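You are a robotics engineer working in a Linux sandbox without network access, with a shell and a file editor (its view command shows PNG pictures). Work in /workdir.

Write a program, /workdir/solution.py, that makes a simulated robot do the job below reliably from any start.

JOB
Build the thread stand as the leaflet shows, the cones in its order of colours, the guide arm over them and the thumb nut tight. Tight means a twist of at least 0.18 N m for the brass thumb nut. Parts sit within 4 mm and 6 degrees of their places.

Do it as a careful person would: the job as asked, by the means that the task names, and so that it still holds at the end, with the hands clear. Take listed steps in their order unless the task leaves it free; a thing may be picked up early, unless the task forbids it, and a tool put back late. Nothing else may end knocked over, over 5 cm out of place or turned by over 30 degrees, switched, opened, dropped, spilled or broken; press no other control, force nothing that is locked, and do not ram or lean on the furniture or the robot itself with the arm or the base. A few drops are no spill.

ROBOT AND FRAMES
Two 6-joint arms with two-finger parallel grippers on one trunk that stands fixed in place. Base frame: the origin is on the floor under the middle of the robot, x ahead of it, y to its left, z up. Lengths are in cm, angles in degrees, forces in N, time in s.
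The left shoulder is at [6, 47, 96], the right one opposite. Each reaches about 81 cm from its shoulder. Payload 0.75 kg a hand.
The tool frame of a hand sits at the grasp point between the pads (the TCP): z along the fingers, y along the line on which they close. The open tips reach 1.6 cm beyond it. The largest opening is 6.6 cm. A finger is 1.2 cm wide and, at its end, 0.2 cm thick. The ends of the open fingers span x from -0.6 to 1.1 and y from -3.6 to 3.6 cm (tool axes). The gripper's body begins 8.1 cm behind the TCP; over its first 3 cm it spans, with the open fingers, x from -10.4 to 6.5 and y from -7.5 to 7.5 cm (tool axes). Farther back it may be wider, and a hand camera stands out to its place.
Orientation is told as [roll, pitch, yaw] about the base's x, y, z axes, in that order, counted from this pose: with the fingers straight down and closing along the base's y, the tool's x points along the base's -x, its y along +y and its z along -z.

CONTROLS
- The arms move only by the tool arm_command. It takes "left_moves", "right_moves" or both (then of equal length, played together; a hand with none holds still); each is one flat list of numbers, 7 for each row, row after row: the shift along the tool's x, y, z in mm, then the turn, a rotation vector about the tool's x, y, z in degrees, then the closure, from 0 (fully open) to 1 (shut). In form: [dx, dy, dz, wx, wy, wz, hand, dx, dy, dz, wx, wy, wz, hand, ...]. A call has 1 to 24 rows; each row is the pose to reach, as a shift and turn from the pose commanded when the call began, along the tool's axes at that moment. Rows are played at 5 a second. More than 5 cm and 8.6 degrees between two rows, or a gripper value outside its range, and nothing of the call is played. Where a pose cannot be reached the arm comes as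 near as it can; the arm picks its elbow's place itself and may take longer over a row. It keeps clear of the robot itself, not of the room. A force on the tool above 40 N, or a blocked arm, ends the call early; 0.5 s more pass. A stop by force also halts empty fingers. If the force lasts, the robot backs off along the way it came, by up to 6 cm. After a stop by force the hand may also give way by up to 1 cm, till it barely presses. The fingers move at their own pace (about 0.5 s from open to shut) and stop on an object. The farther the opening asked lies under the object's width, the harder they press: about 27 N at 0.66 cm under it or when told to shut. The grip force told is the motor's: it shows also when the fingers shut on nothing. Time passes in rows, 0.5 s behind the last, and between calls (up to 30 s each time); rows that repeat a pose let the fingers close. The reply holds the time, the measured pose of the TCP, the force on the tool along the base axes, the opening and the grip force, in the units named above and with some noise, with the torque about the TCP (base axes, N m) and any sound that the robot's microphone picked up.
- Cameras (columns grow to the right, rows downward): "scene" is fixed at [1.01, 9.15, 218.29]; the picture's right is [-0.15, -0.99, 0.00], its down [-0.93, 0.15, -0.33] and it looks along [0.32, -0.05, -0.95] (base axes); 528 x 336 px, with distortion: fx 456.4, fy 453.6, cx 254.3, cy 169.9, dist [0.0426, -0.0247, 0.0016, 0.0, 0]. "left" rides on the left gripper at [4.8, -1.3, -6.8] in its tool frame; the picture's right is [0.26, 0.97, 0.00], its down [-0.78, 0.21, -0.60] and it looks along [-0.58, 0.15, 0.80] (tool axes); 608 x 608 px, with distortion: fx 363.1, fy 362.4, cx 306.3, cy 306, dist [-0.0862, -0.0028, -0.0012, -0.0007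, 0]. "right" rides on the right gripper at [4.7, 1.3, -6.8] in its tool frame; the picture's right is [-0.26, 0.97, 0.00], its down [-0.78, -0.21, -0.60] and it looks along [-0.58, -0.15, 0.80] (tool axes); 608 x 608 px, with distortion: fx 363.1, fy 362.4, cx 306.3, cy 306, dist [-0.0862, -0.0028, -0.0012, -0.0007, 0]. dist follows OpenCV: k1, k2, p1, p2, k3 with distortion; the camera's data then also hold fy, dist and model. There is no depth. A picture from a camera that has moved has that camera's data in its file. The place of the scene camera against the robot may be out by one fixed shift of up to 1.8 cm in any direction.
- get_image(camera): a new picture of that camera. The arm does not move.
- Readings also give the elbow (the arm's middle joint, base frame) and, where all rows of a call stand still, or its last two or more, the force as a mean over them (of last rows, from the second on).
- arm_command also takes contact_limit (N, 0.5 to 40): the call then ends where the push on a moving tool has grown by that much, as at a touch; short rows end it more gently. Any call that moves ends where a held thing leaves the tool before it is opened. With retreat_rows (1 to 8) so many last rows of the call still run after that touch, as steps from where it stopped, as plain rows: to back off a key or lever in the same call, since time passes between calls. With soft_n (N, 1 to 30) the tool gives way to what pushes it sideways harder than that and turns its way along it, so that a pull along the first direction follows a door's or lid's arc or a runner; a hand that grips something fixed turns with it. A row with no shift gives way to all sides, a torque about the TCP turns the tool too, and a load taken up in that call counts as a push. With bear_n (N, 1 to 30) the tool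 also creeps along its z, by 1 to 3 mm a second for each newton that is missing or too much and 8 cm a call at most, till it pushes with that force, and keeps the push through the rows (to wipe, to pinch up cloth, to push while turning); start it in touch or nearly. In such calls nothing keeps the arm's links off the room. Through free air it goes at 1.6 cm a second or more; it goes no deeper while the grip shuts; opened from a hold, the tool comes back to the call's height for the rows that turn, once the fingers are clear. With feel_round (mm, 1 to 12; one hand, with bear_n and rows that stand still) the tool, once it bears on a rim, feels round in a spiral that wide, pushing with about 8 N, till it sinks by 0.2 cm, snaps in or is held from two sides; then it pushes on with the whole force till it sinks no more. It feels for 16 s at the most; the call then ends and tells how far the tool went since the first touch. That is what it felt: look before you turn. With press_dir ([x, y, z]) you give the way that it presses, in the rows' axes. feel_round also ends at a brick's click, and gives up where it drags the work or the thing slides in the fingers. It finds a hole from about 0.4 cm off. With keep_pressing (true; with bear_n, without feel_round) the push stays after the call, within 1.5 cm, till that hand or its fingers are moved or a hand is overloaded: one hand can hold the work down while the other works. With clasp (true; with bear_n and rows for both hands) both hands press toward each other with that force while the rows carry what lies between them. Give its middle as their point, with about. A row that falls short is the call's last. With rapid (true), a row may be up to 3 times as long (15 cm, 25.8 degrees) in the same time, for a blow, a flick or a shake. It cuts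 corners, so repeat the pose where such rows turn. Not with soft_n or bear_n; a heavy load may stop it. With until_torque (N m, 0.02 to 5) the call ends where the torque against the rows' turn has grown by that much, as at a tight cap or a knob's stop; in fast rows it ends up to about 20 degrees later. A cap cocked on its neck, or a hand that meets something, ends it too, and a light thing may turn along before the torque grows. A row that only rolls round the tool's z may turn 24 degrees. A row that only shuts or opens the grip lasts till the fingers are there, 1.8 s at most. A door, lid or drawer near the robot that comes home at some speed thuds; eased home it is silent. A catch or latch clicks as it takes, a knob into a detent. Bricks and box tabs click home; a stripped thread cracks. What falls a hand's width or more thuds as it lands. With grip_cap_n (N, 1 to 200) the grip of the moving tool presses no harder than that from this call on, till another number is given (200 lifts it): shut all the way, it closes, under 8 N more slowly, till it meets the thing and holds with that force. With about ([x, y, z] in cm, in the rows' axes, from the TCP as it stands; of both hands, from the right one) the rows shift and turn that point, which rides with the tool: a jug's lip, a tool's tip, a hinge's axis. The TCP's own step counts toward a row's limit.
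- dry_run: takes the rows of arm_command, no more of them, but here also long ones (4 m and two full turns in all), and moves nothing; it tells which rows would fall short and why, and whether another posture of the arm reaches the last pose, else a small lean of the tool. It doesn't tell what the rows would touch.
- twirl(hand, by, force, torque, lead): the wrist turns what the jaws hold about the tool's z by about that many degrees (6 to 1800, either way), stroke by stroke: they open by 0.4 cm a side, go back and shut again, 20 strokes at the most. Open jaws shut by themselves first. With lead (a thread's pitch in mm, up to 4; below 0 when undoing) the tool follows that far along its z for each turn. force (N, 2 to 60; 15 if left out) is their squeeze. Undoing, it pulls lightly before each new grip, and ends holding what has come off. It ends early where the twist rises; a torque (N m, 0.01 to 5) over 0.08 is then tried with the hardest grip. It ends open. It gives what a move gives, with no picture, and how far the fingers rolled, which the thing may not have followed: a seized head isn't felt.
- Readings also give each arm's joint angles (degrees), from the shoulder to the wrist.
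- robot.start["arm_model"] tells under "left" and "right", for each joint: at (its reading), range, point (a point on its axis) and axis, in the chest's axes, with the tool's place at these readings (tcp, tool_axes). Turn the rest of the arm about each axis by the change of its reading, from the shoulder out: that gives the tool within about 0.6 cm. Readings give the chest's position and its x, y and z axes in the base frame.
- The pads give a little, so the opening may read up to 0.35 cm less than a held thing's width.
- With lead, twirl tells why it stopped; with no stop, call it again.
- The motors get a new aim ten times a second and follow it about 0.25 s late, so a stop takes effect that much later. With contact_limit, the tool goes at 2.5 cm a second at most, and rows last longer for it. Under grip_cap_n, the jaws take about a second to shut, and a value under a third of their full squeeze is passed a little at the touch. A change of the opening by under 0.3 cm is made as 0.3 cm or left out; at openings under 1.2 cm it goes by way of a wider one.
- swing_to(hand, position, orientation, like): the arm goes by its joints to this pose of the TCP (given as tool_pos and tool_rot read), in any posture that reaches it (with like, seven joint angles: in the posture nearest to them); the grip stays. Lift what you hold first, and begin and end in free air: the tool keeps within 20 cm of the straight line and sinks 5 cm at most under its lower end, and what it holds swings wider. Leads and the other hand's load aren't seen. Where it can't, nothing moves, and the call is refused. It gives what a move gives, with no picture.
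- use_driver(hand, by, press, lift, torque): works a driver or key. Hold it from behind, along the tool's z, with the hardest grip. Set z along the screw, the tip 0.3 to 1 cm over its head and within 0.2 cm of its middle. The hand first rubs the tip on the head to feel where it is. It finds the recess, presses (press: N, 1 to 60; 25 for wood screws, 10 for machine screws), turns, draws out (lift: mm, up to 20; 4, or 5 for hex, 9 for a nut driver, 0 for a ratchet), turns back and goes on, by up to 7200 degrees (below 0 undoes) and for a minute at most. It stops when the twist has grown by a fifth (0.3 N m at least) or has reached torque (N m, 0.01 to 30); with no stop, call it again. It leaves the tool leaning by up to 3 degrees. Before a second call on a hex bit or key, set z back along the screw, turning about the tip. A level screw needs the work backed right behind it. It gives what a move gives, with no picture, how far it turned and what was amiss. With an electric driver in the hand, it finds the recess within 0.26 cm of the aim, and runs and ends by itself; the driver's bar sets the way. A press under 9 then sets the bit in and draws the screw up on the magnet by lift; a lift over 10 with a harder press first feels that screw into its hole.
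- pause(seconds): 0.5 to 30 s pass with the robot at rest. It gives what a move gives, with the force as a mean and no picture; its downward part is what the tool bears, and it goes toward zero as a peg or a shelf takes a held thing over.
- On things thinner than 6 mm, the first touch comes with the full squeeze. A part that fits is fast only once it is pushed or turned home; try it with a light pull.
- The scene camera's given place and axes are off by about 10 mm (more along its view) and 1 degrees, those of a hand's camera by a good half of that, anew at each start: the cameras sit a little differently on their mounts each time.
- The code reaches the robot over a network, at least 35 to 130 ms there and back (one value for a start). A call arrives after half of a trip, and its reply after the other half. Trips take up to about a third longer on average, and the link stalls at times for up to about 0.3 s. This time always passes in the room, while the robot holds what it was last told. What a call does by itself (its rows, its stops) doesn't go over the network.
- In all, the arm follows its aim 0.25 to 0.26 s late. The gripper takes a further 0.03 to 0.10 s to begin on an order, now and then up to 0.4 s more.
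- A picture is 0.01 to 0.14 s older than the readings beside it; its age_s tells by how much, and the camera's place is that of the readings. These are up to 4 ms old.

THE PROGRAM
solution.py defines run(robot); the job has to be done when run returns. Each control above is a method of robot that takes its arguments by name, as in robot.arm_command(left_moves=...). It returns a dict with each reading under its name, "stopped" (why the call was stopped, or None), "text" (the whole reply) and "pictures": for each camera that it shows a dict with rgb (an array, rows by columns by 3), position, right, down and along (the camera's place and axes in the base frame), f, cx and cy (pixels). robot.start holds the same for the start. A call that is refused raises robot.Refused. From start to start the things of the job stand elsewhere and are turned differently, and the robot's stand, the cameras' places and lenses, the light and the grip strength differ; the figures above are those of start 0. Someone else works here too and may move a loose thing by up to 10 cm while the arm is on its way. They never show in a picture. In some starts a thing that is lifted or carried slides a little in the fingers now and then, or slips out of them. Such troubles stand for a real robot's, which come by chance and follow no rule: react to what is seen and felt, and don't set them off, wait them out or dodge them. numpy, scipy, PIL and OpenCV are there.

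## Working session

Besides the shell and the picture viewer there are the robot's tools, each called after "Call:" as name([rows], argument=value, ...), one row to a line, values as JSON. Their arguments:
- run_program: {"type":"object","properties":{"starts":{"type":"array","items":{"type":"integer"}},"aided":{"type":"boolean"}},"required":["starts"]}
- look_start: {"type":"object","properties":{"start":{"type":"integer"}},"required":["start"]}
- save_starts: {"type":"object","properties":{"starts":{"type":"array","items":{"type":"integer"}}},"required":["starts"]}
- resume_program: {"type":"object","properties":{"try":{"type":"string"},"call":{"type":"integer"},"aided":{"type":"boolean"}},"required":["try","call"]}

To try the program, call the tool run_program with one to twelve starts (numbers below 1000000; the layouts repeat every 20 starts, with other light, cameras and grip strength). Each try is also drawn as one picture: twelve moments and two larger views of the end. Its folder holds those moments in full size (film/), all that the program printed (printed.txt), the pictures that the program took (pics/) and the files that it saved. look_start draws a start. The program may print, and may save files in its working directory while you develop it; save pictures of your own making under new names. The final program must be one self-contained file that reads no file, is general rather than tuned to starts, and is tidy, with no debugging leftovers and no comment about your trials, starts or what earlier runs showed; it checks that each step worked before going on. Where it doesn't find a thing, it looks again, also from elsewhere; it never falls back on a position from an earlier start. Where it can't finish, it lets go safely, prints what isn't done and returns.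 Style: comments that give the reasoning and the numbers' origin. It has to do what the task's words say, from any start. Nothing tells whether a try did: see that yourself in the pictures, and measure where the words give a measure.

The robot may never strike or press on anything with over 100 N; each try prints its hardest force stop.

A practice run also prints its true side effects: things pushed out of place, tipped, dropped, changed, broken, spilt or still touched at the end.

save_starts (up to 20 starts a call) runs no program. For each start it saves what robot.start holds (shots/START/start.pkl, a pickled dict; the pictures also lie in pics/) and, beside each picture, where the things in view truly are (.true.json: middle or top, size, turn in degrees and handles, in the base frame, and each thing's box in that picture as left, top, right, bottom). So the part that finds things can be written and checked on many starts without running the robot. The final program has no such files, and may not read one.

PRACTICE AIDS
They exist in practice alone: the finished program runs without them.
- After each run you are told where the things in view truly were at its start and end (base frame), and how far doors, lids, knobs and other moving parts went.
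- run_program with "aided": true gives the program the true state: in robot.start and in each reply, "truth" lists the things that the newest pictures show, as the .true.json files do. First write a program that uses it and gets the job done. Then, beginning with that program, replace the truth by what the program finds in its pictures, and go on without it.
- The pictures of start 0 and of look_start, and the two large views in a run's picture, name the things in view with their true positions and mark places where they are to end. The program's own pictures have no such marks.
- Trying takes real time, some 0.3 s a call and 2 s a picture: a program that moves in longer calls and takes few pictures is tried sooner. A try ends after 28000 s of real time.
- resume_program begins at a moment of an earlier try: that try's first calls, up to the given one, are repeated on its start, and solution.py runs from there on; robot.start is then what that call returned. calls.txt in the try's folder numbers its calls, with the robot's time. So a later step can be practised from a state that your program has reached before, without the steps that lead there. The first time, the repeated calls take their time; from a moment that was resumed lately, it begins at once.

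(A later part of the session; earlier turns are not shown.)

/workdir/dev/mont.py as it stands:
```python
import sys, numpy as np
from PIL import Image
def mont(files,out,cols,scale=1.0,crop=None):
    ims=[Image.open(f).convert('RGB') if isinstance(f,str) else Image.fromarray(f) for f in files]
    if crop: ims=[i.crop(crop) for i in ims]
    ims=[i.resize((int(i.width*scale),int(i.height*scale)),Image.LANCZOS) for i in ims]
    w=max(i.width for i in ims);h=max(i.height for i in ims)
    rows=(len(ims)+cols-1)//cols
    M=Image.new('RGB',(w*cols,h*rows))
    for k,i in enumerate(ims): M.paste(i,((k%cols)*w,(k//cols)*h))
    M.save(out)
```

```bash
cd /workdir; cat src/b_shapes.py src/d_belief.py
```

```text
# ---------------------------------------------------------------------------------------------
# Shapes: the edges a thing shows from a viewpoint, and the volume by which it hides others
# ---------------------------------------------------------------------------------------------

CIRCLE = np.c_[np.cos(np.arange(32) * math.pi / 16), np.sin(np.arange(32) * math.pi / 16)]


def oblong(x0, x1, y0, y1):
    return np.array([[x1, y0], [x1, y1], [x0, y1], [x0, y0]], float)


SQUARE = oblong(-1, 1, -1, 1)


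def ring(outline, z):
    return np.c_[outline, np.full(len(outline), float(z))]


def rounded(corners, radius, inset=0.0):
    """A convex polygon (anticlockwise) with rounded corners, drawn in by `inset`."""
    corners, out = np.asarray(corners, float), []
    for before, corner, after in zip(np.roll(corners, 1, 0), corners, np.roll(corners, -1, 0)):
        n1, n2 = (unit([d[1], -d[0]]) for d in (corner - before, after - corner))
        centre = corner - radius * (n1 + n2) / (1 + n1 @ n2)
        out += [centre + (radius - inset) * unit(n1 + s * (n2 - n1)) for s in np.linspace(0, 1, 6)]
    return np.array(out)


class Shape:
    """Edge samples with their two faces' normals, and convex pieces for the hiding test."""

    def __init__(self, spacing=0.31, rough=0.02):
        """`spacing` is in cm between samples (3 to 14 pixels in the hand cameras); `rough` is how far an edge
        may show from where it is modelled, through rounded corners, gloss or a soft outline."""
        self.spacing, self.rough, self.pieces = spacing, rough, []
        self.points, self.steps, self.left, self.right = (np.zeros((0, 3)) for _ in range(4))
        self.crease, self.sunk = np.zeros(0, bool), np.zeros(0)

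    def loft(self, rings, creases=(), upright_creases=False, skip=()):
        """Join rings that run outward along the bottom, up the outside, inward and down the bore."""
        rings = np.array(rings, float)
        turned = np.roll(rings, -1, 1)
        normals = np.cross(turned[:-1] - rings[1:], turned[1:] - rings[:-1])
        normals /= np.linalg.norm(normals, axis=2, keepdims=True) + 1e-12
        level = np.broadcast_to(UP, (1,) + rings.shape[1:])
        normals = np.concatenate([-level, normals, level])
        heights = rings[:, :, 2].mean(1)
        for k in range(len(rings)):
            if k not in skip:
                # An edge inside a bore's mouth is in view if the spot straight above it is.
                sunk = heights[:k + 1].max() - heights[k]
                self.add_edges(rings[k], turned[k], normals[k], normals[k + 1], k in creases, sunk)
            if k and heights[k] > heights[k - 1] + 1e-3:
                self.add_edges(rings[k - 1], rings[k], np.roll(normals[k], 1, 0), normals[k], upright_creases, 0.0)
                planes, corners = np.vstack([normals[k], UP, -UP]), np.vstack(rings[k - 1:k + 1])
                self.pieces.append((planes, (corners @ planes.T).max(0), corners))
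        self.centre = (self.points.min(0) + self.points.max(0)) / 2
        self.radius = np.linalg.norm(self.points - self.centre, axis=1).max()
        return self

    def lathe(self, profile, at=(0, 0), outline=CIRCLE, **marks):
        return self.loft([ring(outline * r + at, z) for r, z in profile], **marks)

    def block(self, x0, x1, y0, y1, z0, z1, **marks):
        return self.loft([ring(oblong(x0, x1, y0, y1), z) for z in (z0, z1)], **marks)

    def add_edges(self, a, b, left, right, crease, sunk):
        count = np.ceil(np.linalg.norm(b - a, axis=1) / self.spacing).astype(int)
        i = np.repeat(np.arange(len(a)), count)
        steps = (b - a)[i] / count[i, None]
        number = np.arange(len(i)) - np.repeat(np.cumsum(count) - count, count) + 0.5
        self.points = np.vstack([self.points, a[i] + number[:, None] * steps])
        self.steps = np.vstack([self.steps, steps])
        self.left, self.right = np.vstack([self.left, left[i]]), np.vstack([self.right, right[i]])
        self.crease, self.sunk = np.r_[self.crease, np.full(len(i), crease)], np.r_[self.sunk, np.full(len(i), sunk)]

    def showing(self, eye):
        """The samples that face an eye given in the shape's frame, and which of them are outline."""
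        ray = eye - self.points
        left, right = (ray * self.left).sum(1) > 0, (ray * self.right).sum(1) > 0
        index = np.flatnonzero((left != right) | (self.crease & left))
        return index, (left != right)[index]

    def hides(self, eye, points, margin):
        """Which points lie behind the shape, grown by `margin` (all in the shape's frame)."""
        hidden, rays = np.zeros(len(points), bool), points - eye
        nearest = np.clip(rays @ (self.centre - eye) / (rays * rays).sum(1), 0, 1)[:, None] * rays + eye
        near = np.flatnonzero(np.linalg.norm(nearest - self.centre, axis=1) < self.radius + 0.2 + abs(margin))
        for planes, offsets, _ in self.pieces if len(near) else ():
            gap = offsets + margin - planes @ eye
            if margin < 0:
                gap[-2:] -= 0.9 * margin  # pieces that are stacked must not part
            rate = rays[near] @ planes.T
            t = gap / np.where(np.abs(rate) < 1e-9, 1e-9, rate)
            hidden[near] |= np.where(rate < 0, t, 0).max(1) < np.where(rate >= 0, t, 1).min(1)
        return hidden


def cylinder(radius, z0, z1, x=0.0, y=0.0):
    return pose(None, [x, y, (z0 + z1) / 2]), [0, 0, (z1 - z0) / 2, radius]


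def cuboid(x0, x1, y0, y1, z0, z1, frame=np.eye(4)):
    return frame @ pose(None, [(x0 + x1) / 2, (y0 + y1) / 2, (z0 + z1) / 2]), [(x1 - x0) / 2, (y1 - y0) / 2, (z1 - z0) / 2, 0]


class Kind:
    """A sort of thing: its edges, its colour class, and the solids that the hands keep clear of.

    `symmetry` is the turn about its upright axis after which it looks the same (0: any turn)."""

    def __init__(self, name, paint, symmetry, shape, solids):
        self.name, self.paint, self.symmetry, self.shape, self.solids = name, paint, symmetry, shape, solids
        self.height = shape.points[:, 2].max()


# The kit's sizes, measured by fitting these outlines to close pictures of the parts. Each origin is in
# the middle of the underside, except where told.
PITCH, SOCKET_X, PLATE_TOP, BOSS_TOP, SOCKET_TOP = 9.5, 6.0, 1.0, 3.2, 5.2  # the base's holes end on its plate
RACK_FLOOR, RACK_TOP, RACK_SPINDLES, RACK_MAST = 0.6, 3.6, (7.5, 3.0, -1.5), -7.0
SPINDLE_TOP, MAST_SHOULDER, TENON_TOP, STUD_TOP, HUB_TOP = 9.5, 19.0, 20.75, 21.95, 1.8
DISH_FLOOR, DISH_TOP = 0.25, 1.6
NUT_COLLAR, THREAD = 0.5, 0.1  # the collar slips over the stud before the thread (M6) takes hold
LEAFLET_FACE = pose(rot([0, 30.2 * DEG, 0]), [0, 0, 0.5])  # x into the sheet, z up along it
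LEAFLET_WIDTH, LEAFLET_LENGTH = 42.0, 30.0


def base_kind():
    """Origin under the middle boss, x toward the socket."""
    corners = [(-3.88, 13.92), (-3.88, -13.92), (4.47, -13.92), (8.27, -2.86), (8.27, 2.86), (4.47, 13.92)]
    shape = Shape(0.4).loft([ring(rounded(corners, 1.9, inset), z) for inset, z in ((0, 0), (0, 0.8), (0.06, 0.94), (0.2, 1))])
    solids = [cuboid(-3.9, 5.5, -13.9, 13.9, 0, 1), cuboid(5.5, 8.3, -9, 9, 0, 1), cuboid(4.8, 7.2, -1.2, 1.2, 1, SOCKET_TOP)]
    for y in (-PITCH, 0, PITCH):
        shape.lathe([(1.4, 1), (1.2, BOSS_TOP), (0.54, BOSS_TOP), (0.43, 3.1), (0.43, 2.2)], (0, y), creases=(0, 1, 3), skip=(4,))
        solids.append(cylinder(1.35, 1, BOSS_TOP, 0, y))
    shape.lathe([(1.2, 1), (1.2, SOCKET_TOP), (0.7, SOCKET_TOP), (0.63, 5.1), (0.63, 4.2)], (SOCKET_X, 0), SQUARE,
                creases=(0, 1, 3), upright_creases=True, skip=(4,))
    return Kind("base", "slate", 360, shape, solids)


def guide_kind():
    """Origin under the hub's hole, x pointing away from the cross bar."""
    stem, bar = (-5.3, -1.2, -0.6, 0.6, 0, 1.2), (-6.7, -5.3, -10.7, 10.7, 0, 1.2)
    shape = Shape().lathe([(1.2, 0), (1.2, HUB_TOP), (0.48, HUB_TOP), (0.43, 1.7), (0.43, 0.8)], outline=SQUARE,
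                          creases=(1, 3), upright_creases=True, skip=(4,))
    shape.block(*stem, creases=(1,)).block(*bar, creases=(1,), upright_creases=True)
    for y in (-PITCH, 0, PITCH):
        shape.lathe([(0.49, 1.2), (0.49, 1.25)], (-SOCKET_X, y), CIRCLE[::2], creases=(1,), skip=(0,))
    return Kind("guide arm", "white", 360, shape, [cuboid(-1.2, 1.2, -1.2, 1.2, 0, HUB_TOP), cuboid(*stem), cuboid(*bar)])


def leaflet_kind():
    """Origin at the middle of the lower edge; the sheet leans back along x."""
    edge = oblong(-0.03, 0.03, -LEAFLET_WIDTH / 2, LEAFLET_WIDTH / 2)
    shape = Shape(0.8).loft([ring(edge, 0.5), ring(edge, 0.5) + LEAFLET_FACE[:3, 2] * LEAFLET_LENGTH])
    return Kind("leaflet", "white", 360, shape, [cuboid(-0.2, 0.6, -21.2, 21.2, 0, LEAFLET_LENGTH, LEAFLET_FACE),
                                                 cuboid(0, 19.3, -21, 21, 0, 0.5)])


BASE, GUIDE, LEAFLET = base_kind(), guide_kind(), leaflet_kind()
RACK = Kind("rack", "vivid", 180, Shape(0.4).block(-2.2, 2.2, -10, 10, 0, RACK_TOP, creases=(0, 1), upright_creases=True),
            [cuboid(-2.2, 2.2, -10, 10, 0, RACK_TOP)])
# The rods' feet are left out: polished steel mirrors what it is near, and a hole's rim is easily taken for them.
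SPINDLE = Kind("spindle", None, 0, Shape(0.2, 0.03).lathe([(0.4, 0), (0.4, 9.4), (0.3, SPINDLE_TOP)], creases=(2,), skip=(0,)),
               [cylinder(0.4, 0, SPINDLE_TOP)])
MAST = Kind("mast", None, 90,
            Shape(0.25, 0.04).lathe([(0.6, 0), (0.6, MAST_SHOULDER), (0.39, MAST_SHOULDER), (0.39, TENON_TOP)], outline=SQUARE,
                                    creases=(1, 3), upright_creases=True, skip=(0,)).lathe([(0.29, TENON_TOP), (0.29, STUD_TOP)], skip=(0,)),
            [cuboid(-0.6, 0.6, -0.6, 0.6, 0, MAST_SHOULDER), cylinder(0.45, MAST_SHOULDER, STUD_TOP)])
DISH = Kind("dish", "white", 0,
            Shape().lathe([(3, 0), (3, 0.46), (2.85, 0.46), (2.85, 0.25), (1, 0.25), (1, 1.6), (0.42, 1.6), (0.42, 0.6)],
                          creases=(1, 5, 6), skip=(2, 3, 4, 7)),
            [cylinder(3, 0, 0.35), cylinder(1, 0, 1.6)])
SLEEVE = Kind("sleeve", "black", 0,
              Shape(0.25).lathe([(1.54, 0), (1.64, 0.15), (1.37, 2.96), (1.22, 3.18), (0.44, 3.18), (0.44, 2.2)], creases=(4,), skip=(5,)),
              [cylinder(1.6, 0, 3.2)])
CONE = Kind("cone", "vivid", 0,
            Shape(rough=0.04).lathe([(2.05, 0), (2.05, 0.67), (2.58, 0.91), (2.8, 1.46), (2.04, 8.45), (1.75, 8.97), (1.34, 9.07), (1.29, 10),
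                           (0.99, 10), (0.99, 9)], creases=(1, 6, 7, 8), skip=(9,)),
            [cylinder(2.8, 0, 4), cylinder(2.5, 4, 6.5), cylinder(2.25, 6.5, 9), cylinder(1.3, 9, 10)])
NUT = Kind("thumb nut", "vivid", 0,
           Shape().lathe([(0.7, 0), (0.7, 0.45), (1.22, 0.45), (1.37, 0.58), (1.37, 1.18), (1.22, 1.42), (0.31, 1.42), (0.31, 0.4)],
                         creases=(6,), skip=(7,)),
           [cylinder(1.4, 0, 1.42)])


def finger_shape(side):
    """A finger in the tool's frame, y counted from its pad: a wedge that bulges behind its middle."""
    rings = [[(1.9, 0.6, -8.1), (1.9, 2.8, -8.1), (-1.9, 2.8, -8.1), (-1.9, 0.3, -8.1)],
             [(2.7, 0.65, -5.5), (2.5, 2.9, -5.5), (-2.7, 2.9, -5.5), (-2.7, 0.6, -5.5)],
             [(2.1, 0.6, -4), (1.97, 2.61, -4), (-2.17, 2.61, -4), (-2.17, 0.55, -4)],
             [(0.83, 0, 1.66), (0.83, 0.17, 1.66), (-0.16, 0.17, 1.63), (-0.16, 0, 1.63)]]
    rings = (np.array(rings) * [1, side, 1])[:, ::side]
    return Shape().loft(rings[2:], skip=(0,)), Shape().loft(rings)


FINGER_TIPS, FINGERS = zip(finger_shape(1), finger_shape(-1))
# The rest of the hand as blocks in the tool's frame: rail, hand camera, the block opposite it, and wrist.
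HAND_BLOCKS = [(-2.8, 2.8, -7.5, 7.5, -11, -8.1), (4, 6.6, -2.9, 2.9, -9.2, -6.4), (-10.5, -3, -2.7, 2.7, -14.6, -9.4),
               (-3.2, 3.2, -3.2, 3.2, -23, -11)]
HAND = Shape(2.0)
for hand_block in HAND_BLOCKS:
    HAND.block(*hand_block)


# ---------------------------------------------------------------------------------------------
# Belief: one Kalman filter over the arms' errors and the poses of all things.
# Its frame is the robot's base frame, lowered so that the bench's top is z = 0.
# ---------------------------------------------------------------------------------------------

BENCH_HEIGHT, BENCH_HEIGHT_DOUBT = 74.0, 2.0  # a desk's height; the first picture of the base measures it


class Belief:
    def __init__(self):
        self.cov, self.owners = np.zeros((0, 0)), []

    def enrol(self, owner, size):
        owner.slot = slice(len(self.cov), len(self.cov) + size)
        self.cov = np.pad(self.cov, (0, size))
        self.owners.append(owner)

    def drop_last(self):
        kept = self.owners.pop().slot.start
        self.cov = self.cov[:kept, :kept].copy()

    def renew(self, slot, cov, link=None):
        """Give a slot a new value: `link` @ state plus noise of covariance `cov`."""
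        link = np.zeros((len(cov), len(self.cov))) if link is None else link
        across = link @ self.cov
        self.cov[slot, :], self.cov[:, slot] = across, across.T
        self.cov[slot, slot] = across @ link.T + cov

    def blank(self):
        return np.zeros((6, len(self.cov)))

    def absorb(self, relation, seen, information, pull):
        """Take in that a shape was `seen` at a pose; `relation` tells the expected pose and its slope."""
        done = np.zeros(len(self.cov))
        for _ in range(3):  # the first errors are degrees large, so the step is taken anew from where it led
            expected, slope = relation()
            across = self.cov @ slope.T
            gain = across @ np.linalg.inv(np.eye(6) + information @ slope @ across)
            step = gain @ (pull + information @ (twist_between(expected, seen) + slope @ done)) - done
            for owner in self.owners:
                owner.nudge(step[owner.slot])
            done += step
        self.cov -= gain @ information @ across.T
        self.cov = (self.cov + self.cov.T) / 2


def held_against(frame, reference):
    """A relation for Belief.absorb: a frame's pose, told as if the reference stayed where it is now."""
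    was = reference()[0]

    def relation():
        (place, slope), (now, reference_slope) = frame(), reference()
        return was @ inv(now) @ place, slope - carried(reference_slope, place[:3, 3] - now[:3, 3])

    return relation


class Thing:
    """Something on the bench or in a hand; `place` is then its pose in that hand's frame."""

    def __init__(self, belief, kind, place, doubt, link=None):
        self.belief, self.kind, self.place = belief, kind, place
        self.holder, self.seat, self.hue = None, None, np.zeros(3)
        self.sightings, self.misses = 0, 0
        belief.enrol(self, 6)
        belief.renew(self.slot, doubt, None if link is None else np.pad(link, ((0, 0), (0, 6))))

    def nudge(self, twist):
        self.place = nudged(self.place, twist)

    @property
    def world(self):
        return self.holder.tool @ self.place if self.holder else self.place

    def frame(self, offset=np.eye(4)):
        """The pose of a frame fixed to the thing, and how the filter's state moves it."""
        if self.holder:
            tool, slope = self.holder.frame()
            slope = carried(slope, tool[:3, :3] @ self.place[:3, 3])
        else:
            tool, slope = np.eye(4), self.belief.blank()
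        slope[:, self.slot] = both_ways(tool[:3, :3])
        world = tool @ self.place
        return world @ offset, carried(slope, world[:3, :3] @ offset[:3, 3])

    def loosen(self, doubt):
        self.belief.cov[self.slot, self.slot] += doubt

    def move_to(self, place, link, doubt):
        """Give the thing a new place, which shares the errors that `link` tells of."""
        self.place, self.holder, self.misses = place, None, 0
        self.belief.renew(self.slot, doubt, link)


class ArmModel:
    """Where a hand and its camera truly are, given what the motors read.

    The errors are joint zeros (degrees), the shift and lean of the arm's mount, a remainder that changes
    as the arm moves on, and the camera's seat. Their sizes follow the robot's data sheet."""
    ZEROS, MOUNT, REST, SEAT = slice(0, 6), slice(6, 12), slice(12, 18), slice(18, 24)
    REMAINDER = spread(0.05, 0.1)

    def __init__(self, belief, start, side):
        self.belief, self.side, self.kin = belief, side, Kinematics(start, side)
        self.errors, self.seatings = np.zeros(24), 0
        self.errors[8] = -BENCH_HEIGHT
        belief.enrol(self, 24)
        cov = np.zeros((24, 24))
        cov[self.ZEROS, self.ZEROS] = np.diag(np.array([0.9, 0.9, 0.9, 2.7, 2.7, 2.7]) ** 2)
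        cov[self.MOUNT, self.MOUNT] = spread(0.4, [0.35, 0.35, 0])
        cov[self.REST, self.REST] = self.REMAINDER
        cov[self.SEAT, self.SEAT] = spread([0.35, 0.35, 0.85], 0.35)
        belief.renew(self.slot, cov)
        self.q = np.array(start[side + "_joint angles"])[Kinematics.JOINTS]
        self.take_readings(start)
        self.seat = inv(self.read) @ camera_pose(start["pictures"][side])

    def nudge(self, step):
        self.errors += step

    def take_readings(self, reply):
        self.width = reply[self.side + "_width"]
        self.read_at(pose(from_rpy(reply[self.side + "_tool_rot"]), reply[self.side + "_tool_pos"]),
                     np.array(reply[self.side + "_joint angles"])[Kinematics.JOINTS])

    def read_at(self, read, q):
        q = self.kin.refined(q, read)
        # What the model leaves unexplained stays much the same nearby, and is new some 25 degrees on.
        kept = math.exp(-np.linalg.norm(q - self.q) / 25)
        rest = np.arange(self.slot.start, self.slot.stop)[self.REST]
        link = self.belief.blank()
        link[:, rest] = kept * np.eye(6)
        self.belief.renew(slice(rest[0], rest[-1] + 1), (1 - kept ** 2) * self.REMAINDER, link)
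        self.errors[self.REST] *= kept
        zeros = np.arange(self.slot.start, self.slot.stop)[self.ZEROS]
        self.belief.cov[zeros, zeros] += (1 - kept) * 0.03 ** 2
        self.read, self.q = read, q

    def mount(self):
        about = pose(None, self.kin.shoulder)
        return nudged(about, self.errors[self.MOUNT]) @ inv(about)

    def true_pose(self, q):
        return nudged(self.mount() @ self.kin.forward(q + self.errors[self.ZEROS]), self.errors[self.REST])

    def joints_for(self, T, like=None):
        """The readings at which the tool is truly at T, or None if that is out of reach."""
        q = self.kin.inverse(inv(self.mount()) @ nudged(T, -self.errors[self.REST]))
        if q is None:
            return None
        return (q if like is None else self.kin.nearest(q, like)) - self.errors[self.ZEROS]

    @property
    def tool(self):
        return self.true_pose(self.q)

    def frame(self):
        tool, slope = self.tool, self.belief.blank()
        slope[:, self.slot][:, self.ZEROS] = self.kin.jacobian(self.q + self.errors[self.ZEROS])
        slope[:, self.slot][:, self.MOUNT] = carried(np.eye(6), tool[:3, 3] - apply(self.mount(), self.kin.shoulder))
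        slope[:, self.slot][:, self.REST] = np.eye(6)
        return tool, slope

    def camera_seat(self):
        return self.seat @ nudged(np.eye(4), self.errors[self.SEAT])

    def camera_frame(self):
        tool, slope = self.frame()
        camera = tool @ self.camera_seat()
        slope = carried(slope, camera[:3, 3] - tool[:3, 3])
        slope[:, self.slot][:, self.SEAT] = both_ways(camera[:3, :3])
        return camera, slope

    def fingers(self, tool):
        return [(shape, tool @ pose(None, [0, side * self.width / 2, 0])) for shape, side in zip(FINGERS, (1, -1))]
```

```bash
cd /workdir; cat src/e_scene.py
```

```text
# ---------------------------------------------------------------------------------------------
# The scene: finding things, and keeping track of them from picture to picture
# ---------------------------------------------------------------------------------------------

CELL = 0.4  # cm; the maps of the bench cover what the arms can reach in front of the robot
GRID = np.stack(np.meshgrid(np.arange(18, 86, CELL), np.arange(-66, 60, CELL), indexing="ij"), -1)
# For each kind that is found by its colour: how many there are, and the height at which it is widest.
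SOUGHT = {BASE: (1, 1.0), RACK: (1, 2.2), CONE: (3, 4.0), DISH: (3, 0.5), SLEEVE: (3, 1.6), GUIDE: (1, 0.8), NUT: (1, 0.9)}
# How far a fitted outline may be off because the model is simpler than the thing (cm, degrees).
ROUGHNESS = {LEAFLET: spread(0.06, 0.15), CONE: spread(0.05, 0.4), RACK: spread(0.04, 0.2)}
FINE = spread(0.015, 0.08)
IN_A_HOLE = spread(0.03, [0.6, 0.6, 1.5])  # 0.3 mm of play in a hole 3 cm deep


def hue_of(tones):
    """Log colours without their brightness, as directions."""
    return unit(tones - tones.mean(-1, keepdims=True) + 1e-9)


def footprint(kind, yaw, grow=0.0):
    """The kind's solids from above as a mask on the grid's cells, with its origin in the middle."""
    half = int((np.linalg.norm(kind.shape.points[:, :2], axis=1).max() + 2.5) / CELL)
    cells = np.stack(np.meshgrid(*[np.arange(-half, half + 1) * CELL] * 2, indexing="ij"), -1) @ rz(yaw)[:2, :2]
    gaps = [np.linalg.norm(np.maximum(np.abs(cells - frame[:2, 3]) - size[:2], 0), axis=2) - size[3] for frame, size in kind.solids]
    return (np.min(gaps, 0) <= grow).astype(np.float32)


class Shot:
    """A picture with the arm that took it, and what it showed."""

    def __init__(self, arm, view):
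        self.arm, self.view, self.fits = arm, view, {}
        self.seen, self.missed = set(), set()

    @property
    def camera(self):
        return self.arm.tool @ self.arm.camera_seat()

    def pixels(self, points):
        return self.view.lens.project(apply(inv(self.camera), points))


class Scene:
    def __init__(self, belief, arms):
        self.belief, self.arms, self.things = belief, arms, []
        self.rng = np.random.default_rng(0)
        self.bench_colour, self.leaflet_hues = {}, None
        self.bare = np.zeros(GRID.shape[:2], bool)  # cells that have been seen as bare bench
        heights = np.ix_([arm.slot.start + 8 for arm in arms], [arm.slot.start + 8 for arm in arms])
        belief.cov[heights] += BENCH_HEIGHT_DOUBT ** 2

    def all(self, kind):
        return [thing for thing in self.things if thing.kind is kind]

    def one(self, kind):
        return max(self.all(kind), key=lambda thing: thing.sightings, default=None)

    def count(self, kind):
        """How many things of a kind are accounted for."""
        return len(self.all(kind)) - len(self.strays(kind))

    def strays(self, kind):
        """Loose things that were gone when last looked for, or that only one picture has shown."""
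        return [thing for thing in self.all(kind) if (thing.misses or thing.sightings < 2) and not thing.seat and not thing.holder]

    def add(self, kind, place, doubt, link=None):
        self.things.append(Thing(self.belief, kind, place, doubt, link))
        return self.things[-1]

    def unknown_solids(self):
        """What isn't modelled is given a wide berth: the wall behind the leaflet, and the gear that lies
        beyond the rack's end, which is lower than 12 cm."""
        leaflet, rack, solids = self.one(LEAFLET), self.one(RACK), []
        if leaflet:
            solids.append(cuboid(21, 60, -150, 150, 0, 100, pose(None, leaflet.place[:3, 3])))
        if rack:
            solids.append(cuboid(5, 40, -80, -19, 0, 12, pose(None, rack.place[:3, 3])))
        return solids

    def riders(self, thing):
        return [other for other in self.things if other.seat and other.seat.parent is thing]

    def jostle(self, rod):
        """A rod that has been touched may lean by its play (0.8 degrees), and takes along what is on it."""
        link = self.belief.blank().T
        for thing in [rod] + self.riders(rod):
            link[thing.slot] = carried(np.eye(6), thing.place[:3, 3] - apply(rod.place, 1.5 * UP))
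            thing.loosen(spread(0.02, [0.5, 0.5, 1.0 * bool(thing.kind.symmetry)]) * (thing is not rod))
        self.belief.cov += link @ spread(0, [0.4, 0.4, 1.5 * bool(rod.kind.symmetry)]) @ link.T

    def bed(self, rod):
        """A rod that is home has its foot in the middle of its hole's floor."""
        seat = rod.seat
        relation = held_against(rod.frame, lambda: seat.parent.frame(seat.frame))
        self.belief.absorb(relation, pose(rod.place[:3, :3], seat.place[:3, 3]), np.diag([600.0] * 3 + [0.0] * 3), np.zeros(6))

    def screens(self, shot, but=()):
        """All that can hide a thing. Margins cover what is rough in the hands' shapes and places."""
        screens = [(thing.kind.shape, thing.world, 0.03) for thing in self.things if thing not in but]
        for arm in self.arms:
            own = arm is shot.arm
            screens += [(shape, place, 0.08 if own else 0.35) for shape, place in arm.fingers(arm.tool)]
            screens += [] if own else [(HAND, arm.tool, 0.5)]
        return screens

    def develop(self, arm, picture):
        """Make a shot of a picture: find the bench's colour in it, and mask the fingers."""
        arm.read_at(camera_pose(picture) @ inv(arm.seat), arm.q)
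        shot = Shot(arm, View(picture))
        view = shot.view
        ground = ring(GRID[::4, ::4].reshape(-1, 2), 0)
        ground = ground[(ground[:, 0] > 25) & (ground[:, 0] < 60) & (np.abs(ground[:, 1]) < 35)]
        ground = ground[view.inside(shot.pixels(ground))]
        ground = ground[~hidden_by(self.screens(shot), shot.camera[:3, 3], ground)]
        if len(ground) > 30:
            colours = pick(view.rgb, shot.pixels(ground)[None])[0]
            colours = colours[(colours.min(1) > 0.75 * colours.max(1)) & (colours.min(1) > 60)]
            if len(colours) > 30:
                self.bench_colour[arm] = np.median(colours, 0)
        view.bench_colour = self.bench_colour.get(arm, view.bench_colour)
        if arm.seatings < 3 and arm.width > 6:
            arm.seatings += self.seat_camera(shot)
            view.maps.clear()
        for shape, place in arm.fingers(arm.tool):
            for _, _, corners in shape.pieces:
                between = np.vstack([corners + s * (np.roll(corners, 4, 0) - corners) for s in (0, 0.25, 0.5)])
                cv2.fillConvexPoly(view.free, cv2.convexHull(shot.pixels(apply(place, between)).astype(np.int32)), 0)
        view.free = cv2.erode(view.free, np.ones((7, 7)))
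        return shot

    def fit(self, shot, frame, shape, paint, screens, roughness):
        """Fit a shape at `frame`; gives the fit and a function that takes it into the belief."""
        relation = held_against(frame, shot.arm.camera_frame)
        place, slope = relation()
        fit = Fit(shot.view, shot.camera, shape, paint, place, slope @ self.belief.cov @ slope.T + roughness, screens, self.rng)

        def accept(worth=1.0):
            damping = worth * np.linalg.inv(np.eye(6) + fit.information @ roughness)
            self.belief.absorb(relation, fit.place, damping @ fit.information, damping @ fit.pull)

        return fit, accept

    def seat_camera(self, shot):
        """The open fingers, in the camera's own picture, tell how it sits on the hand."""
        shape = Shape()
        for tip, side in zip(FINGER_TIPS, (1, -1)):
            shape.loft(np.reshape(tip.pieces[0][2], (2, 4, 3)) + [0, side * shot.arm.width / 2, 0], skip=(0,))
        fit, accept = self.fit(shot, shot.arm.frame, shape, "black", [], spread(0.06, 0.4))
        shot.fits["fingers"] = fit
        if fit.support > 0.6 and fit.contrast > 0.6:
            accept()
            return True
        return False

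    def fit_thing(self, shot, thing, screens):
        return self.fit(shot, thing.frame, thing.kind.shape, thing.kind.paint, screens, ROUGHNESS.get(thing.kind, FINE))

    def has_jumped(self, shots, thing, jumps):
        """Grant the least of the `jumps`, each a doubt, with which the thing fits clearly better in some picture."""
        def fits(jump):
            thing.loosen(jump)
            found = [self.fit_thing(shot, thing, self.screens(shot, [thing]))[0] for shot in shots]
            thing.loosen(-jump)
            return found

        best, granted = fits(0), None
        for jump in jumps:
            if all(fit.support > 0.6 and fit.surprise < 3 for fit in best if fit.in_view):
                break
            wider = fits(jump)
            if any(new.support > 0.5 and (new.evidence > 1.2 * old.evidence + 1.5 or old.surprise > 4) for old, new in zip(best, wider)):
                best, granted = wider, jump
        if granted is not None:
            thing.loosen(granted)
        return granted is not None

    def measure(self, shot, thing, strict=False, worth=1.0):
        """Look for a thing where it is expected. A thing that is new has to show more plainly."""
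        kind = thing.kind
        screens = self.screens(shot, [thing] + [stray for stray in self.strays(kind) if strict and stray.misses])
        fit, accept = self.fit_thing(shot, thing, screens)
        shot.fits[thing] = fit
        if strict:
            plain = fit.support > 0.55 and fit.contrast > (0.3 if kind is LEAFLET else 0.45) and fit.share > 0.55
            plain = plain and (kind in (BASE, LEAFLET) or self.stands_free(thing, fit.place))
        else:
            plain = fit.support > 0.5 or (fit.support > 0.4 and (fit.contrast > 0.4 or not kind.paint))
        # A wide search finds a few edges anywhere; it has to rest on a good part of the thing, or on a close view.
        if plain and fit.surprise < 5 and (fit.blur < 8 or fit.share > 0.3 or fit.edges.weight.sum() > 35):
            accept(worth)
            shot.seen.add(thing)
            thing.sightings, thing.misses = thing.sightings + 1, 0
            if kind is CONE:
                thing.hue = thing.hue + self.hue_at(shot, apply(thing.world, np.outer(np.arange(2, 7.5, 0.5), UP)), screens)
            return True
        if fit.in_view and fit.share > 0.55:
            shot.missed.add(thing)
            thing.misses += 1
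        return False

    def stands_free(self, thing, place):
        """No thing can be where another one is."""
        others = Room(self, [other for other in self.things if other is thing or other.misses], surroundings=False)
        points = apply(place, thing.kind.shape.points[::3])
        return np.quantile(others.distances(np.c_[points, np.zeros(len(points))]), 0.1) > 0.05

    @staticmethod
    def hue_at(shot, points, screens):
        """The sum of the hues at those of the points that are in plain view."""
        px = shot.pixels(points)
        plain = shot.view.inside(px) & ~hidden_by(screens, shot.camera[:3, 3], points)
        return plain @ hue_of(pick(shot.view.balanced(), px[None])[0])

    def track(self, shot):
        """Big fixed things go first: they pin the camera down, which narrows the search for the rest."""
        order = {BASE: 0, RACK: 1, LEAFLET: 3, SPINDLE: 4, MAST: 4}
        for thing in sorted(self.things, key=lambda thing: order.get(thing.kind, 2)):
            if not thing.holder:
                self.measure(shot, thing)

    def from_above(self, shot, height, image):
        """An image laid onto the level plane at a height, and where that plane is in plain view."""
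        px = shot.pixels(np.dstack([GRID, np.full(GRID.shape[:2], height)]))
        return pick(image, px), pick(shot.view.free, px) * shot.view.inside(px)

    def guesses(self, shot, kind):
        """Poses at which a patch of the kind's colour has about its footprint, the best first."""
        height = SOUGHT[kind][1]
        paint, clear = self.from_above(shot, height, shot.view.paint(kind.paint))
        cells = np.argwhere(clear * paint > 0.2)
        known = [(thing.kind.shape, thing.world, 0.3) for thing in self.things if thing.seat or thing.holder or not thing.misses]
        taken = cells[hidden_by(known, shot.camera[:3, 3], ring(GRID[tuple(cells.T)], height))]
        clear[tuple(taken.T)] = 0
        evidence = (2 * paint - 1) * clear
        yaws = np.arange(0, kind.symmetry or 1, 6)
        scores = []
        for yaw in yaws:
            inner, outer = footprint(kind, yaw, -0.3 * (not kind.symmetry)), footprint(kind, yaw, 2.2) - footprint(kind, yaw, 0.9)
            scores.append(cv2.filter2D(evidence, -1, 0.6 * inner / inner.sum() - 0.4 * outer / outer.sum(), borderType=cv2.BORDER_CONSTANT))
        scores, found = np.array(scores), []
        while len(found) < SOUGHT[kind][0] + 3 and scores.max() > 0.4:
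            k, i, j = np.unravel_index(scores.argmax(), scores.shape)
            found.append(pose(rz(yaws[k]), [*GRID[i, j], 0]))
            near = np.linalg.norm(GRID - GRID[i, j], axis=2) < max(kind.shape.radius * 0.8, 2)
            scores[np.abs(wrapped(yaws - yaws[k])) < 40] *= ~near
        return found

    def discover(self, shot, kind):
        """Add the things of a kind that this picture shows and that aren't known yet."""
        for guess in self.guesses(shot, kind):
            if len(self.all(kind)) == SOUGHT[kind][0] and not set(self.strays(kind)) - shot.seen:
                break
            # The guess was made through this camera, so it shares the camera's errors.
            camera, slope = shot.arm.camera_frame()
            link = carried(slope, guess[:3, 3] - camera[:3, 3])
            ray = guess[:3, 3] - camera[:3, 3]
            link[:2] -= np.outer(ray[:2] / ray[2], link[2])
            link[2:5] = 0
            link[5] *= bool(kind.symmetry)
            reach = 0.4 + 0.2 * kind.shape.radius
            self.try_out(shot, kind, guess, spread([reach, reach, 0.01], [0.1, 0.1, 5 * bool(kind.symmetry)]), link)

    def try_out(self, shot, kind, place, doubt, link):
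        """Test a guess. If all of its kind are known already, it is the nearest one that went missing."""
        trial = self.add(kind, place, doubt, link)
        found = self.measure(shot, trial, strict=True)
        if found and len(self.all(kind)) <= SOUGHT.get(kind, (1,))[0]:
            return
        self.things.remove(trial)
        shot.missed.discard(trial)
        shot.seen.discard(trial)
        if found:
            thing = min((stray for stray in self.strays(kind) if stray not in shot.seen),
                        key=lambda stray: (not stray.misses, np.linalg.norm(stray.place[:3, 3] - trial.place[:3, 3])))
            turn = wrapped(bearing(thing.place[:3, 0]) - bearing(trial.place[:3, 0]))
            thing.move_to(*trial.frame(pose(rz(turn - wrapped(turn, kind.symmetry or 360)))), np.zeros((6, 6)))
            thing.hue, shot.fits[thing] = trial.hue, shot.fits[trial]
            shot.seen.add(thing)
            shot.missed.discard(thing)
            for rider in self.riders(thing):
                rider.move_to(*rider.seat.linked(), IN_A_HOLE)
        self.belief.drop_last()

    def map_bench(self, shot):
        """Note where the picture shows bare bench: grey, and neither much lighter nor darker than the rest."""
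        tone, clear = self.from_above(shot, 0.0, shot.view.balanced())
        self.bare |= (clear > 0.9) & (np.ptp(tone, axis=2) < 0.09) & (tone.mean(2) > -0.35) & (tone.mean(2) < 0.12)

    def take_in(self, shot):
        """All that is done with any picture: track what is known, and look for what is missing."""
        self.track(shot)
        for kind, (count, _) in SOUGHT.items():
            if (kind is BASE or self.all(BASE)) and self.count(kind) < count:
                self.discover(shot, kind)
            if kind is BASE and self.all(BASE) and not self.all(LEAFLET):
                # The leaflet stands behind the base, facing the robot.
                place, link = self.one(BASE).frame(pose(None, [11, 0, 0]))
                self.try_out(shot, LEAFLET, place, spread([2.5, 6, 0.01], [0.1, 0.1, 2.5]), link)
        if self.all(BASE):
            self.map_bench(shot)
        if self.leaflet_hues is None and self.one(LEAFLET) in shot.seen:
            self.read_leaflet(shot)

    def read_leaflet(self, shot):
        """The cones are the three big patches of colour in the drawing of the finished stand, lower left."""
        left, up = np.meshgrid(np.arange(18, 3, -0.1), np.arange(8, 1.5, -0.1))
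        leaflet = self.one(LEAFLET)
        points = apply(leaflet.place @ LEAFLET_FACE, np.dstack([0 * left, left, up]))
        px = shot.pixels(points)
        if not (shot.view.inside(px).all() and pick(shot.view.free, px).min() > 0.5) or hidden_by(
                self.screens(shot, [leaflet]), shot.camera[:3, 3], points[::8, ::8].reshape(-1, 3)).any():
            return
        tone = pick(shot.view.balanced(), px)
        tone -= np.median(tone, (0, 1))  # the paper's own tint
        mask = cv2.erode((np.ptp(tone, axis=2) > 0.45).astype(np.uint8), np.ones((3, 3)))
        _, labels, stats, middles = cv2.connectedComponentsWithStats(mask)
        areas = np.r_[stats[1:, cv2.CC_STAT_AREA], 0, 0, 0, 0]
        largest = np.argsort(-areas)[:4]
        if areas[largest[2]] > max(100, 2 * areas[largest[3]]):  # 1 square cm; a drawn cone has about 3
            patches = sorted(largest[:3] + 1, key=lambda label: middles[label, 0])
            self.leaflet_hues = [unit(hue_of(tone[labels == label]).sum(0)) for label in patches]
```

```bash
cd /workdir/runs/017_start53; ls | grep -v '^o' | head -30; grep -nE "CHECKPOINT|TAKE|PUT|PRINT|TROUBLE|STOPPED|REFUSED|LOSE|END" dbg.txt | awk '/CHECKPOINT mast/{f=1} f' | cut -c1-200 | head -90
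```

```text
calls.txt
ck_arm.pkl
ck_cone.pkl
ck_dish.pkl
ck_mast.pkl
ck_sleeve.pkl
ck_spindle.pkl
dbg.txt
film
film.png
log.pkl
pics
printed.txt
snap
solution.py
587:CHECKPOINT mast call 516
593:TAKE #521 mast17 [ 51.02 -34.13   0.59] right tilt 43 heading -2 grip [ 0.   0.  17.6] cost 1.4 cpu 273
605:PUT #532 [51.31  0.38  1.02] heading 90 cost 1.3 watcher True
741:TROUBLE in enter 684 Trouble the mast won't go onto its seat
742:PRINT #684 the mast won't go onto its seat; trying again
747:PUT #687 [51.34  0.38  1.02] heading 0 cost 1.5 watcher True
852:TROUBLE in enter 800 Trouble the mast won't go onto its seat
853:PRINT #800 the mast won't go onto its seat; trying again
860:PUT #805 [51.34  0.37  1.02] heading 0 cost 1.5 watcher True
950:TROUBLE in enter 901 Trouble the mast won't go onto its seat
951:PRINT #901 the mast won't go onto its seat
955:TROUBLE in travel 903 Trouble no clear way for the left arm
956:TROUBLE in travel 903 Trouble no clear way for the left arm
958:PUT #904 [ 51.03 -34.09   0.62] heading 270 cost 2.0 watcher False
1097:TROUBLE in enter 1056 Trouble the mast won't go onto its seat
1098:PRINT #1056 the mast won't go onto its seat
1104:PUT #1059 [ 51.   -34.13   0.62] heading 0 cost 2.3 watcher True
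1107:REFUSED swing_to it found no way there; nothing moved
1109:REFUSED swing_to it found no way there; nothing moved
1202:TAKE #1153 mast17 [ 51.11 -34.47   0.54] right tilt 43 heading -0 grip [ 0.   0.  17.6] cost 1.4 cpu 435
1213:PUT #1162 [51.34  0.38  1.02] heading 90 cost 1.3 watcher True
1343:TROUBLE in enter 1307 Trouble the mast won't go onto its seat
1344:PRINT #1307 the mast won't go onto its seat; trying again
1350:PUT #1311 [51.35  0.4   1.02] heading 0 cost 1.5 watcher True
1352:TROUBLE in travel 1312 Trouble no clear way for the right arm
1353:PRINT #1312 no clear way for the right arm; trying again
1357:PUT #1314 [51.35  0.4   1.02] heading 0 cost 1.4 watcher True
1359:TROUBLE in travel 1315 Trouble no clear way for the right arm
1360:PRINT #1315 no clear way for the right arm
1368:PUT #1320 [ 51.04 -34.1    0.62] heading 0 cost 1.5 watcher True
1474:TAKE #1433 mast17 [ 51.23 -34.4    0.61] right tilt 43 heading 0 grip [ 0.   0.  17.6] cost 1.4 cpu 515
1485:PUT #1442 [51.36  0.4   1.02] heading 90 cost 1.3 watcher True
1600:TROUBLE in enter 1569 Trouble the mast won't go onto its seat
1601:PRINT #1569 the mast won't go onto its seat; trying again
1607:PUT #1573 [51.37  0.39  1.02] heading 0 cost 1.5 watcher True
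1749:TROUBLE in enter 1726 Trouble the mast won't go onto its seat
1750:PRINT #1726 the mast won't go onto its seat; trying again
1761:PUT #1735 [51.37  0.36  1.02] heading 0 cost 2.2 watcher True
1792:CHECKPOINT arm call 1769
1796:TAKE #1771 guid13 [ 32.95 -26.26   0.  ] right tilt 20 heading 252 grip [-6.   -2.2   1.05] cost 0.9 cpu 610
1809:PUT #1783 [51.33  0.38 19.97] heading 90 cost 0.5 watcher True
1889:TROUBLE in put 1868 Trouble the guide arm doesn't go home
1890:PRINT #1868 the guide arm doesn't go home; trying again
1892:PRINT #1869 the right arm can't get the guide arm there as it holds it
1897:PUT #1872 [ 34.8 -15.6   0. ] heading 90 cost 0.3 watcher False
1898:TROUBLE in travel 1872 Trouble no clear way for the right arm
1899:PRINT #1872 no clear way for the right arm
1903:PUT #1874 [ 34.8 -15.6   0. ] heading 90 cost 0.3 watcher False
1904:TROUBLE in travel 1874 Trouble no clear way for the right arm
1905:PRINT #1874 no clear way for the right arm
1909:PUT #1876 [ 34.8 -15.6   0. ] heading 90 cost 0.3 watcher False
1910:TROUBLE in travel 1876 Trouble no clear way for the right arm
1911:PRINT #1876 no clear way for the right arm
1915:PUT #1878 [ 34.8 -15.6   0. ] heading 90 cost 0.3 watcher False
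1916:TROUBLE in travel 1878 Trouble no clear way for the right arm
1917:PRINT #1878 no clear way for the right arm
1921:PUT #1880 [ 34.8 -15.6   0. ] heading 90 cost 0.3 watcher False
1922:TROUBLE in travel 1880 Trouble no clear way for the right arm
1923:PRINT #1880 no clear way for the right arm
1927:PUT #1882 [ 34.8 -15.6   0. ] heading 90 cost 0.3 watcher False
1928:TROUBLE in travel 1882 Trouble no clear way for the right arm
1929:PRINT #1882 no clear way for the right arm
1933:PUT #1884 [ 34.8 -15.6   0. ] heading 90 cost 0.3 watcher False
1934:TROUBLE in travel 1884 Trouble no clear way for the right arm
1935:PRINT #1884 no clear way for the right arm
1939:PUT #1886 [ 34.8 -15.6   0. ] heading 90 cost 0.3 watcher False
1940:TROUBLE in travel 1886 Trouble no clear way for the right arm
1941:PRINT #1886 no clear way for the right arm
1942:TROUBLE in install 1886 Trouble too many tries have failed
1943:PRINT #1886 giving up: too many tries have failed
1948:PUT #1889 [ 34.8 -15.6   0. ] heading 90 cost 0.3 watcher False
1950:TROUBLE in travel 1890 Trouble no clear way for the right arm
1951:PRINT #1890 no clear way for the right arm
1955:PUT #1892 [ 34.8 -15.6   0. ] heading 90 cost 0.3 watcher False
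1956:TROUBLE in travel 1892 Trouble no clear way for the right arm
1957:PRINT #1892 no clear way for the right arm
1962:TROUBLE in travel 1896 Trouble no clear way for the right arm
1964:TROUBLE in travel 1897 Trouble no clear way for the right arm
1965:TROUBLE in travel 1897 Trouble no clear way for the right arm
1966:TROUBLE in travel 1897 Trouble no clear way for the right arm
1967:TROUBLE in travel 1897 Trouble no clear way for the right arm
1968:TROUBLE in travel 1897 Trouble no clear way for the right arm
1969:PRINT #1897 no clear way for the right arm
1983:PRINT #1897 not done: guide arm: 0 of 1 in place; thumb nut: 0 of 1 in place; the thumb nut isn't tight
1984:END calls 1897 pics 835 cpu 706
```

```bash
cd /workdir/dev; cat ep.py; cat ov.py; cat tw.py
```

```text
"""Open-loop replay of the check_load calls of each carry, against the truth. usage: ep.py run [kinds] [-v] [first-call ...]"""
from lib import *
class _U(pickle.Unpickler):
    def persistent_load(self,p): return None if p[0]=='robot' else GRIPS[globals()[p[1]]][p[2]] if p[0]=='grip' else globals()[p[1]]
CENTRE={SPINDLE:(0,0,4.75),MAST:(0,0,10.98),DISH:(0,0,.8),SLEEVE:(0,0,1.6),CONE:(0,0,5),NUT:(0,0,.71),GUIDE:(-2.75,0,.9)}
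TN={v:k for k,v in NAMES.items()}
class Run:
    def __init__(s,tag):
        s.dir=rundir(tag); s.log=[l for l in load(tag) if 'refused' not in l[2]]
        s.snaps=sorted(int(os.path.basename(f)[:-4]) for f in glob.glob(s.dir+'/snap/*.pkl'))
        m=[t for t in s.log[0][2]['truth'] if 'mast' in t['name']][0]['centre']; s.origin=np.array([m[0]-5.5,m[1]+34.5,74])
    def snap(s,n): return _U(open(f'{s.dir}/snap/{n}.pkl','rb')).load()
    def episodes(s):
        eps=[]
        for n in s.snaps:
            job,arm,w,a,k,seat,o=s.snap(n)
            if seat is None and (not eps or eps[-1][2]) or not eps: eps.append([arm.load.kind,[],False])
            eps[-1][1].append(n); eps[-1][2]=seat is not None
        return [e[:2] for e in eps]
    def error(s,job,thing,n):
        rel=inv(job.scene.one(BASE).place)@thing.world; c=apply(rel,CENTRE[thing.kind])
        ts=[t for k in (n+1,n+2) if k<len(s.log) for t in s.log[k][2].get('truth',[]) if t['name']==TN[thing.kind] and s.log[k][0]=='get_image']
        if not ts: return np.full(3,np.nan),np.nan,np.nan
        t=min(ts,key=lambda t:np.linalg.norm(t['centre']-s.origin-c))
        return c-(t['centre']-s.origin),angle(rel[:3,2],UP),t['tilt']
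    def play(s,calls):
        job,arm,*_=s.snap(calls[0]); at=calls[0]; run=s
        class R:
            def get_image(self,camera):
                for k in (self.n+1,self.n+2):
                    if camera in (run.log[k][2].get('pictures') or {}): return {'pictures':{camera:withrgb(run.log[k][2]['pictures'][camera])}}
        job.robot=R(); arm.views=0; shots=[]; look=job.scene.develop
        def dev(*a): shots.append(look(*a)); return shots[-1]
        job.scene.develop=dev
        for n in calls:
            j2,a2,w,a,k,seat,o=s.snap(n)
            for l in s.log[at+1:n+1]:
                if 'left_width' in l[2]:
                    for x in job.arms: x.take_readings(l[2])
            at=job.robot.n=n; shots.clear()
            if a[:2] in ((0.1,1),(0.05,0.5)) and seat and seat.parent and seat.parent.kind in RODS: job.scene.jostle(job.scene.things[j2.scene.things.index(seat.parent)])
            if '016' in s.dir and n==calls[0] and arm.load.kind in RODS: job.belief.renew(arm.load.slot,loose_in_hand(arm.load,arm.grip,.08,.9))
            if '016' in s.dir and a[:2]==(0.1,1.5): a=(0.04,0.4)
            if a[:2]==(0.1,1): a=(0.05,0.5)
            try: job.check_load(arm,w and job.other(arm),*a,**k); ok=True
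            except Trouble as e: ok=False
            yield n,job,arm,shots,ok,seat
def fitstr(shots,t): return ' '.join('%s%s %.2f/%.0f/%.1f'%(sh.arm.side[0],'+' if t in sh.seen else '-',sh.fits[t].support,getattr(sh.fits[t],'blur',0),getattr(sh.fits[t],'surprise',9)) for sh in shots if t in sh.fits)
if __name__=='__main__':
    args=[a for a in sys.argv[1:] if a!='-v']; v='-v' in sys.argv; r=Run(args[0]); kinds=args[1].split(',') if len(args)>1 else None; only=[int(a) for a in args[2:]]
    for kind,calls in r.episodes():
        if kinds and kind.name[:4] not in kinds or only and calls[0] not in only: continue
        E=[];bad=0;B=[]
        for n,job,arm,shots,ok,seat in r.play(calls[:int(os.environ.get('N',10))]):
            t=arm.load; e,lean,tl=r.error(job,t,n); bad+=not ok
            if seat is not None: E.append([*e,lean-tl]); B.append(np.linalg.norm(job.blind_side(t,seat)) if seat.parent else 0)
            ax=t.place[:3,2]
            if v: print('  ',n,'err',e,'lean %.1f/%s'%(lean,tl),'held',apply(t.place,arm.grip.point),'p%.1f r%.1f'%(math.degrees(math.atan2(-ax[0],-ax[2])),math.degrees(math.asin(ax[1]))),'sd',np.sqrt(np.diag(job.belief.cov)[t.slot][:3]),fitstr(shots,t),'' if ok else 'TROUBLE')
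        E=np.array(E).reshape(-1,4)
        if len(E): print(args[0],kind.name[:4],calls[0],'n',len(E),'mean',np.nanmean(E,0),'max',np.nanmax(np.abs(E),0),'bad',bad,'sd',np.array(B[:3]),flush=True)
import sys,glob,cv2,numpy as np,os
from mont import mont
# usage: ov.py run cols scale N[:x0,y0,x1,y1] ...   overlays of a run
if os.path.exists('/workdir/v/a.png'): os.remove('/workdir/v/a.png')
run=sorted(glob.glob(f'/workdir/runs/{sys.argv[1]}*'))[0]; cols=int(sys.argv[2]); sc=float(sys.argv[3]); ims=[]
for n in sys.argv[4:]:
    crop=None
    if ':' in n: n,c=n.split(':'); crop=[int(x) for x in c.split(',')]
    im=cv2.imread(f'{run}/o{int(n):03d}.jpg')[...,::-1]
    if crop: im=im[crop[1]:crop[3],crop[0]:crop[2]]
    im=cv2.resize(np.ascontiguousarray(im),None,fx=sc,fy=sc,interpolation=cv2.INTER_AREA if sc<1 else cv2.INTER_CUBIC)
    cv2.putText(im,n,(3,14),0,.5,(255,255,0),1); ims.append(im)
mont(ims,'/workdir/v/a.png',cols)
import sys,pickle,glob,numpy as np,re
run=glob.glob('/workdir/runs/'+sys.argv[1]+'*')[0]; log=[l for l in pickle.load(open(run+'/log.pkl','rb')) if 'refused' not in l[2]]
first=[int(m) for m in re.findall(r'CHECKPOINT tighten call (\d+)',open(run+'/dbg.txt').read())]
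base=int(sys.argv[2]) if len(sys.argv)>2 else 0
first=first[0]-base if first else 0
last=None; out=[]; mz=[]
for k in range(first,len(log)):
    n,kw,r=log[k]
    if n=='arm_command':
        side='right' if 'right_moves' in kw else 'left'
        rows=np.reshape(kw[side+'_moves'],(-1,7))
        if np.abs(rows[-1,3:6]).max()>12: mz.append('%s%.2f'%('c' if rows[-1,6]>0.9 else 'o',r[side+'_torque'][2]))
    if n=='get_image':
        t=[t for t in r.get('truth',[]) if 'nut' in t['name']]
        g=[t for t in r.get('truth',[]) if 'guide' in t['name']]
        if t:
            y=t[0]['yaw']; c=t[0]['centre']
            print(k+base,' '.join(mz),'| d%.0f'%(0 if last is None else (y-last+180)%360-180),'z%.3f'%c[2],np.round(c[:2],2),'g%.1f'%g[0]['yaw'] if g else ''); last=y; mz=[]
```

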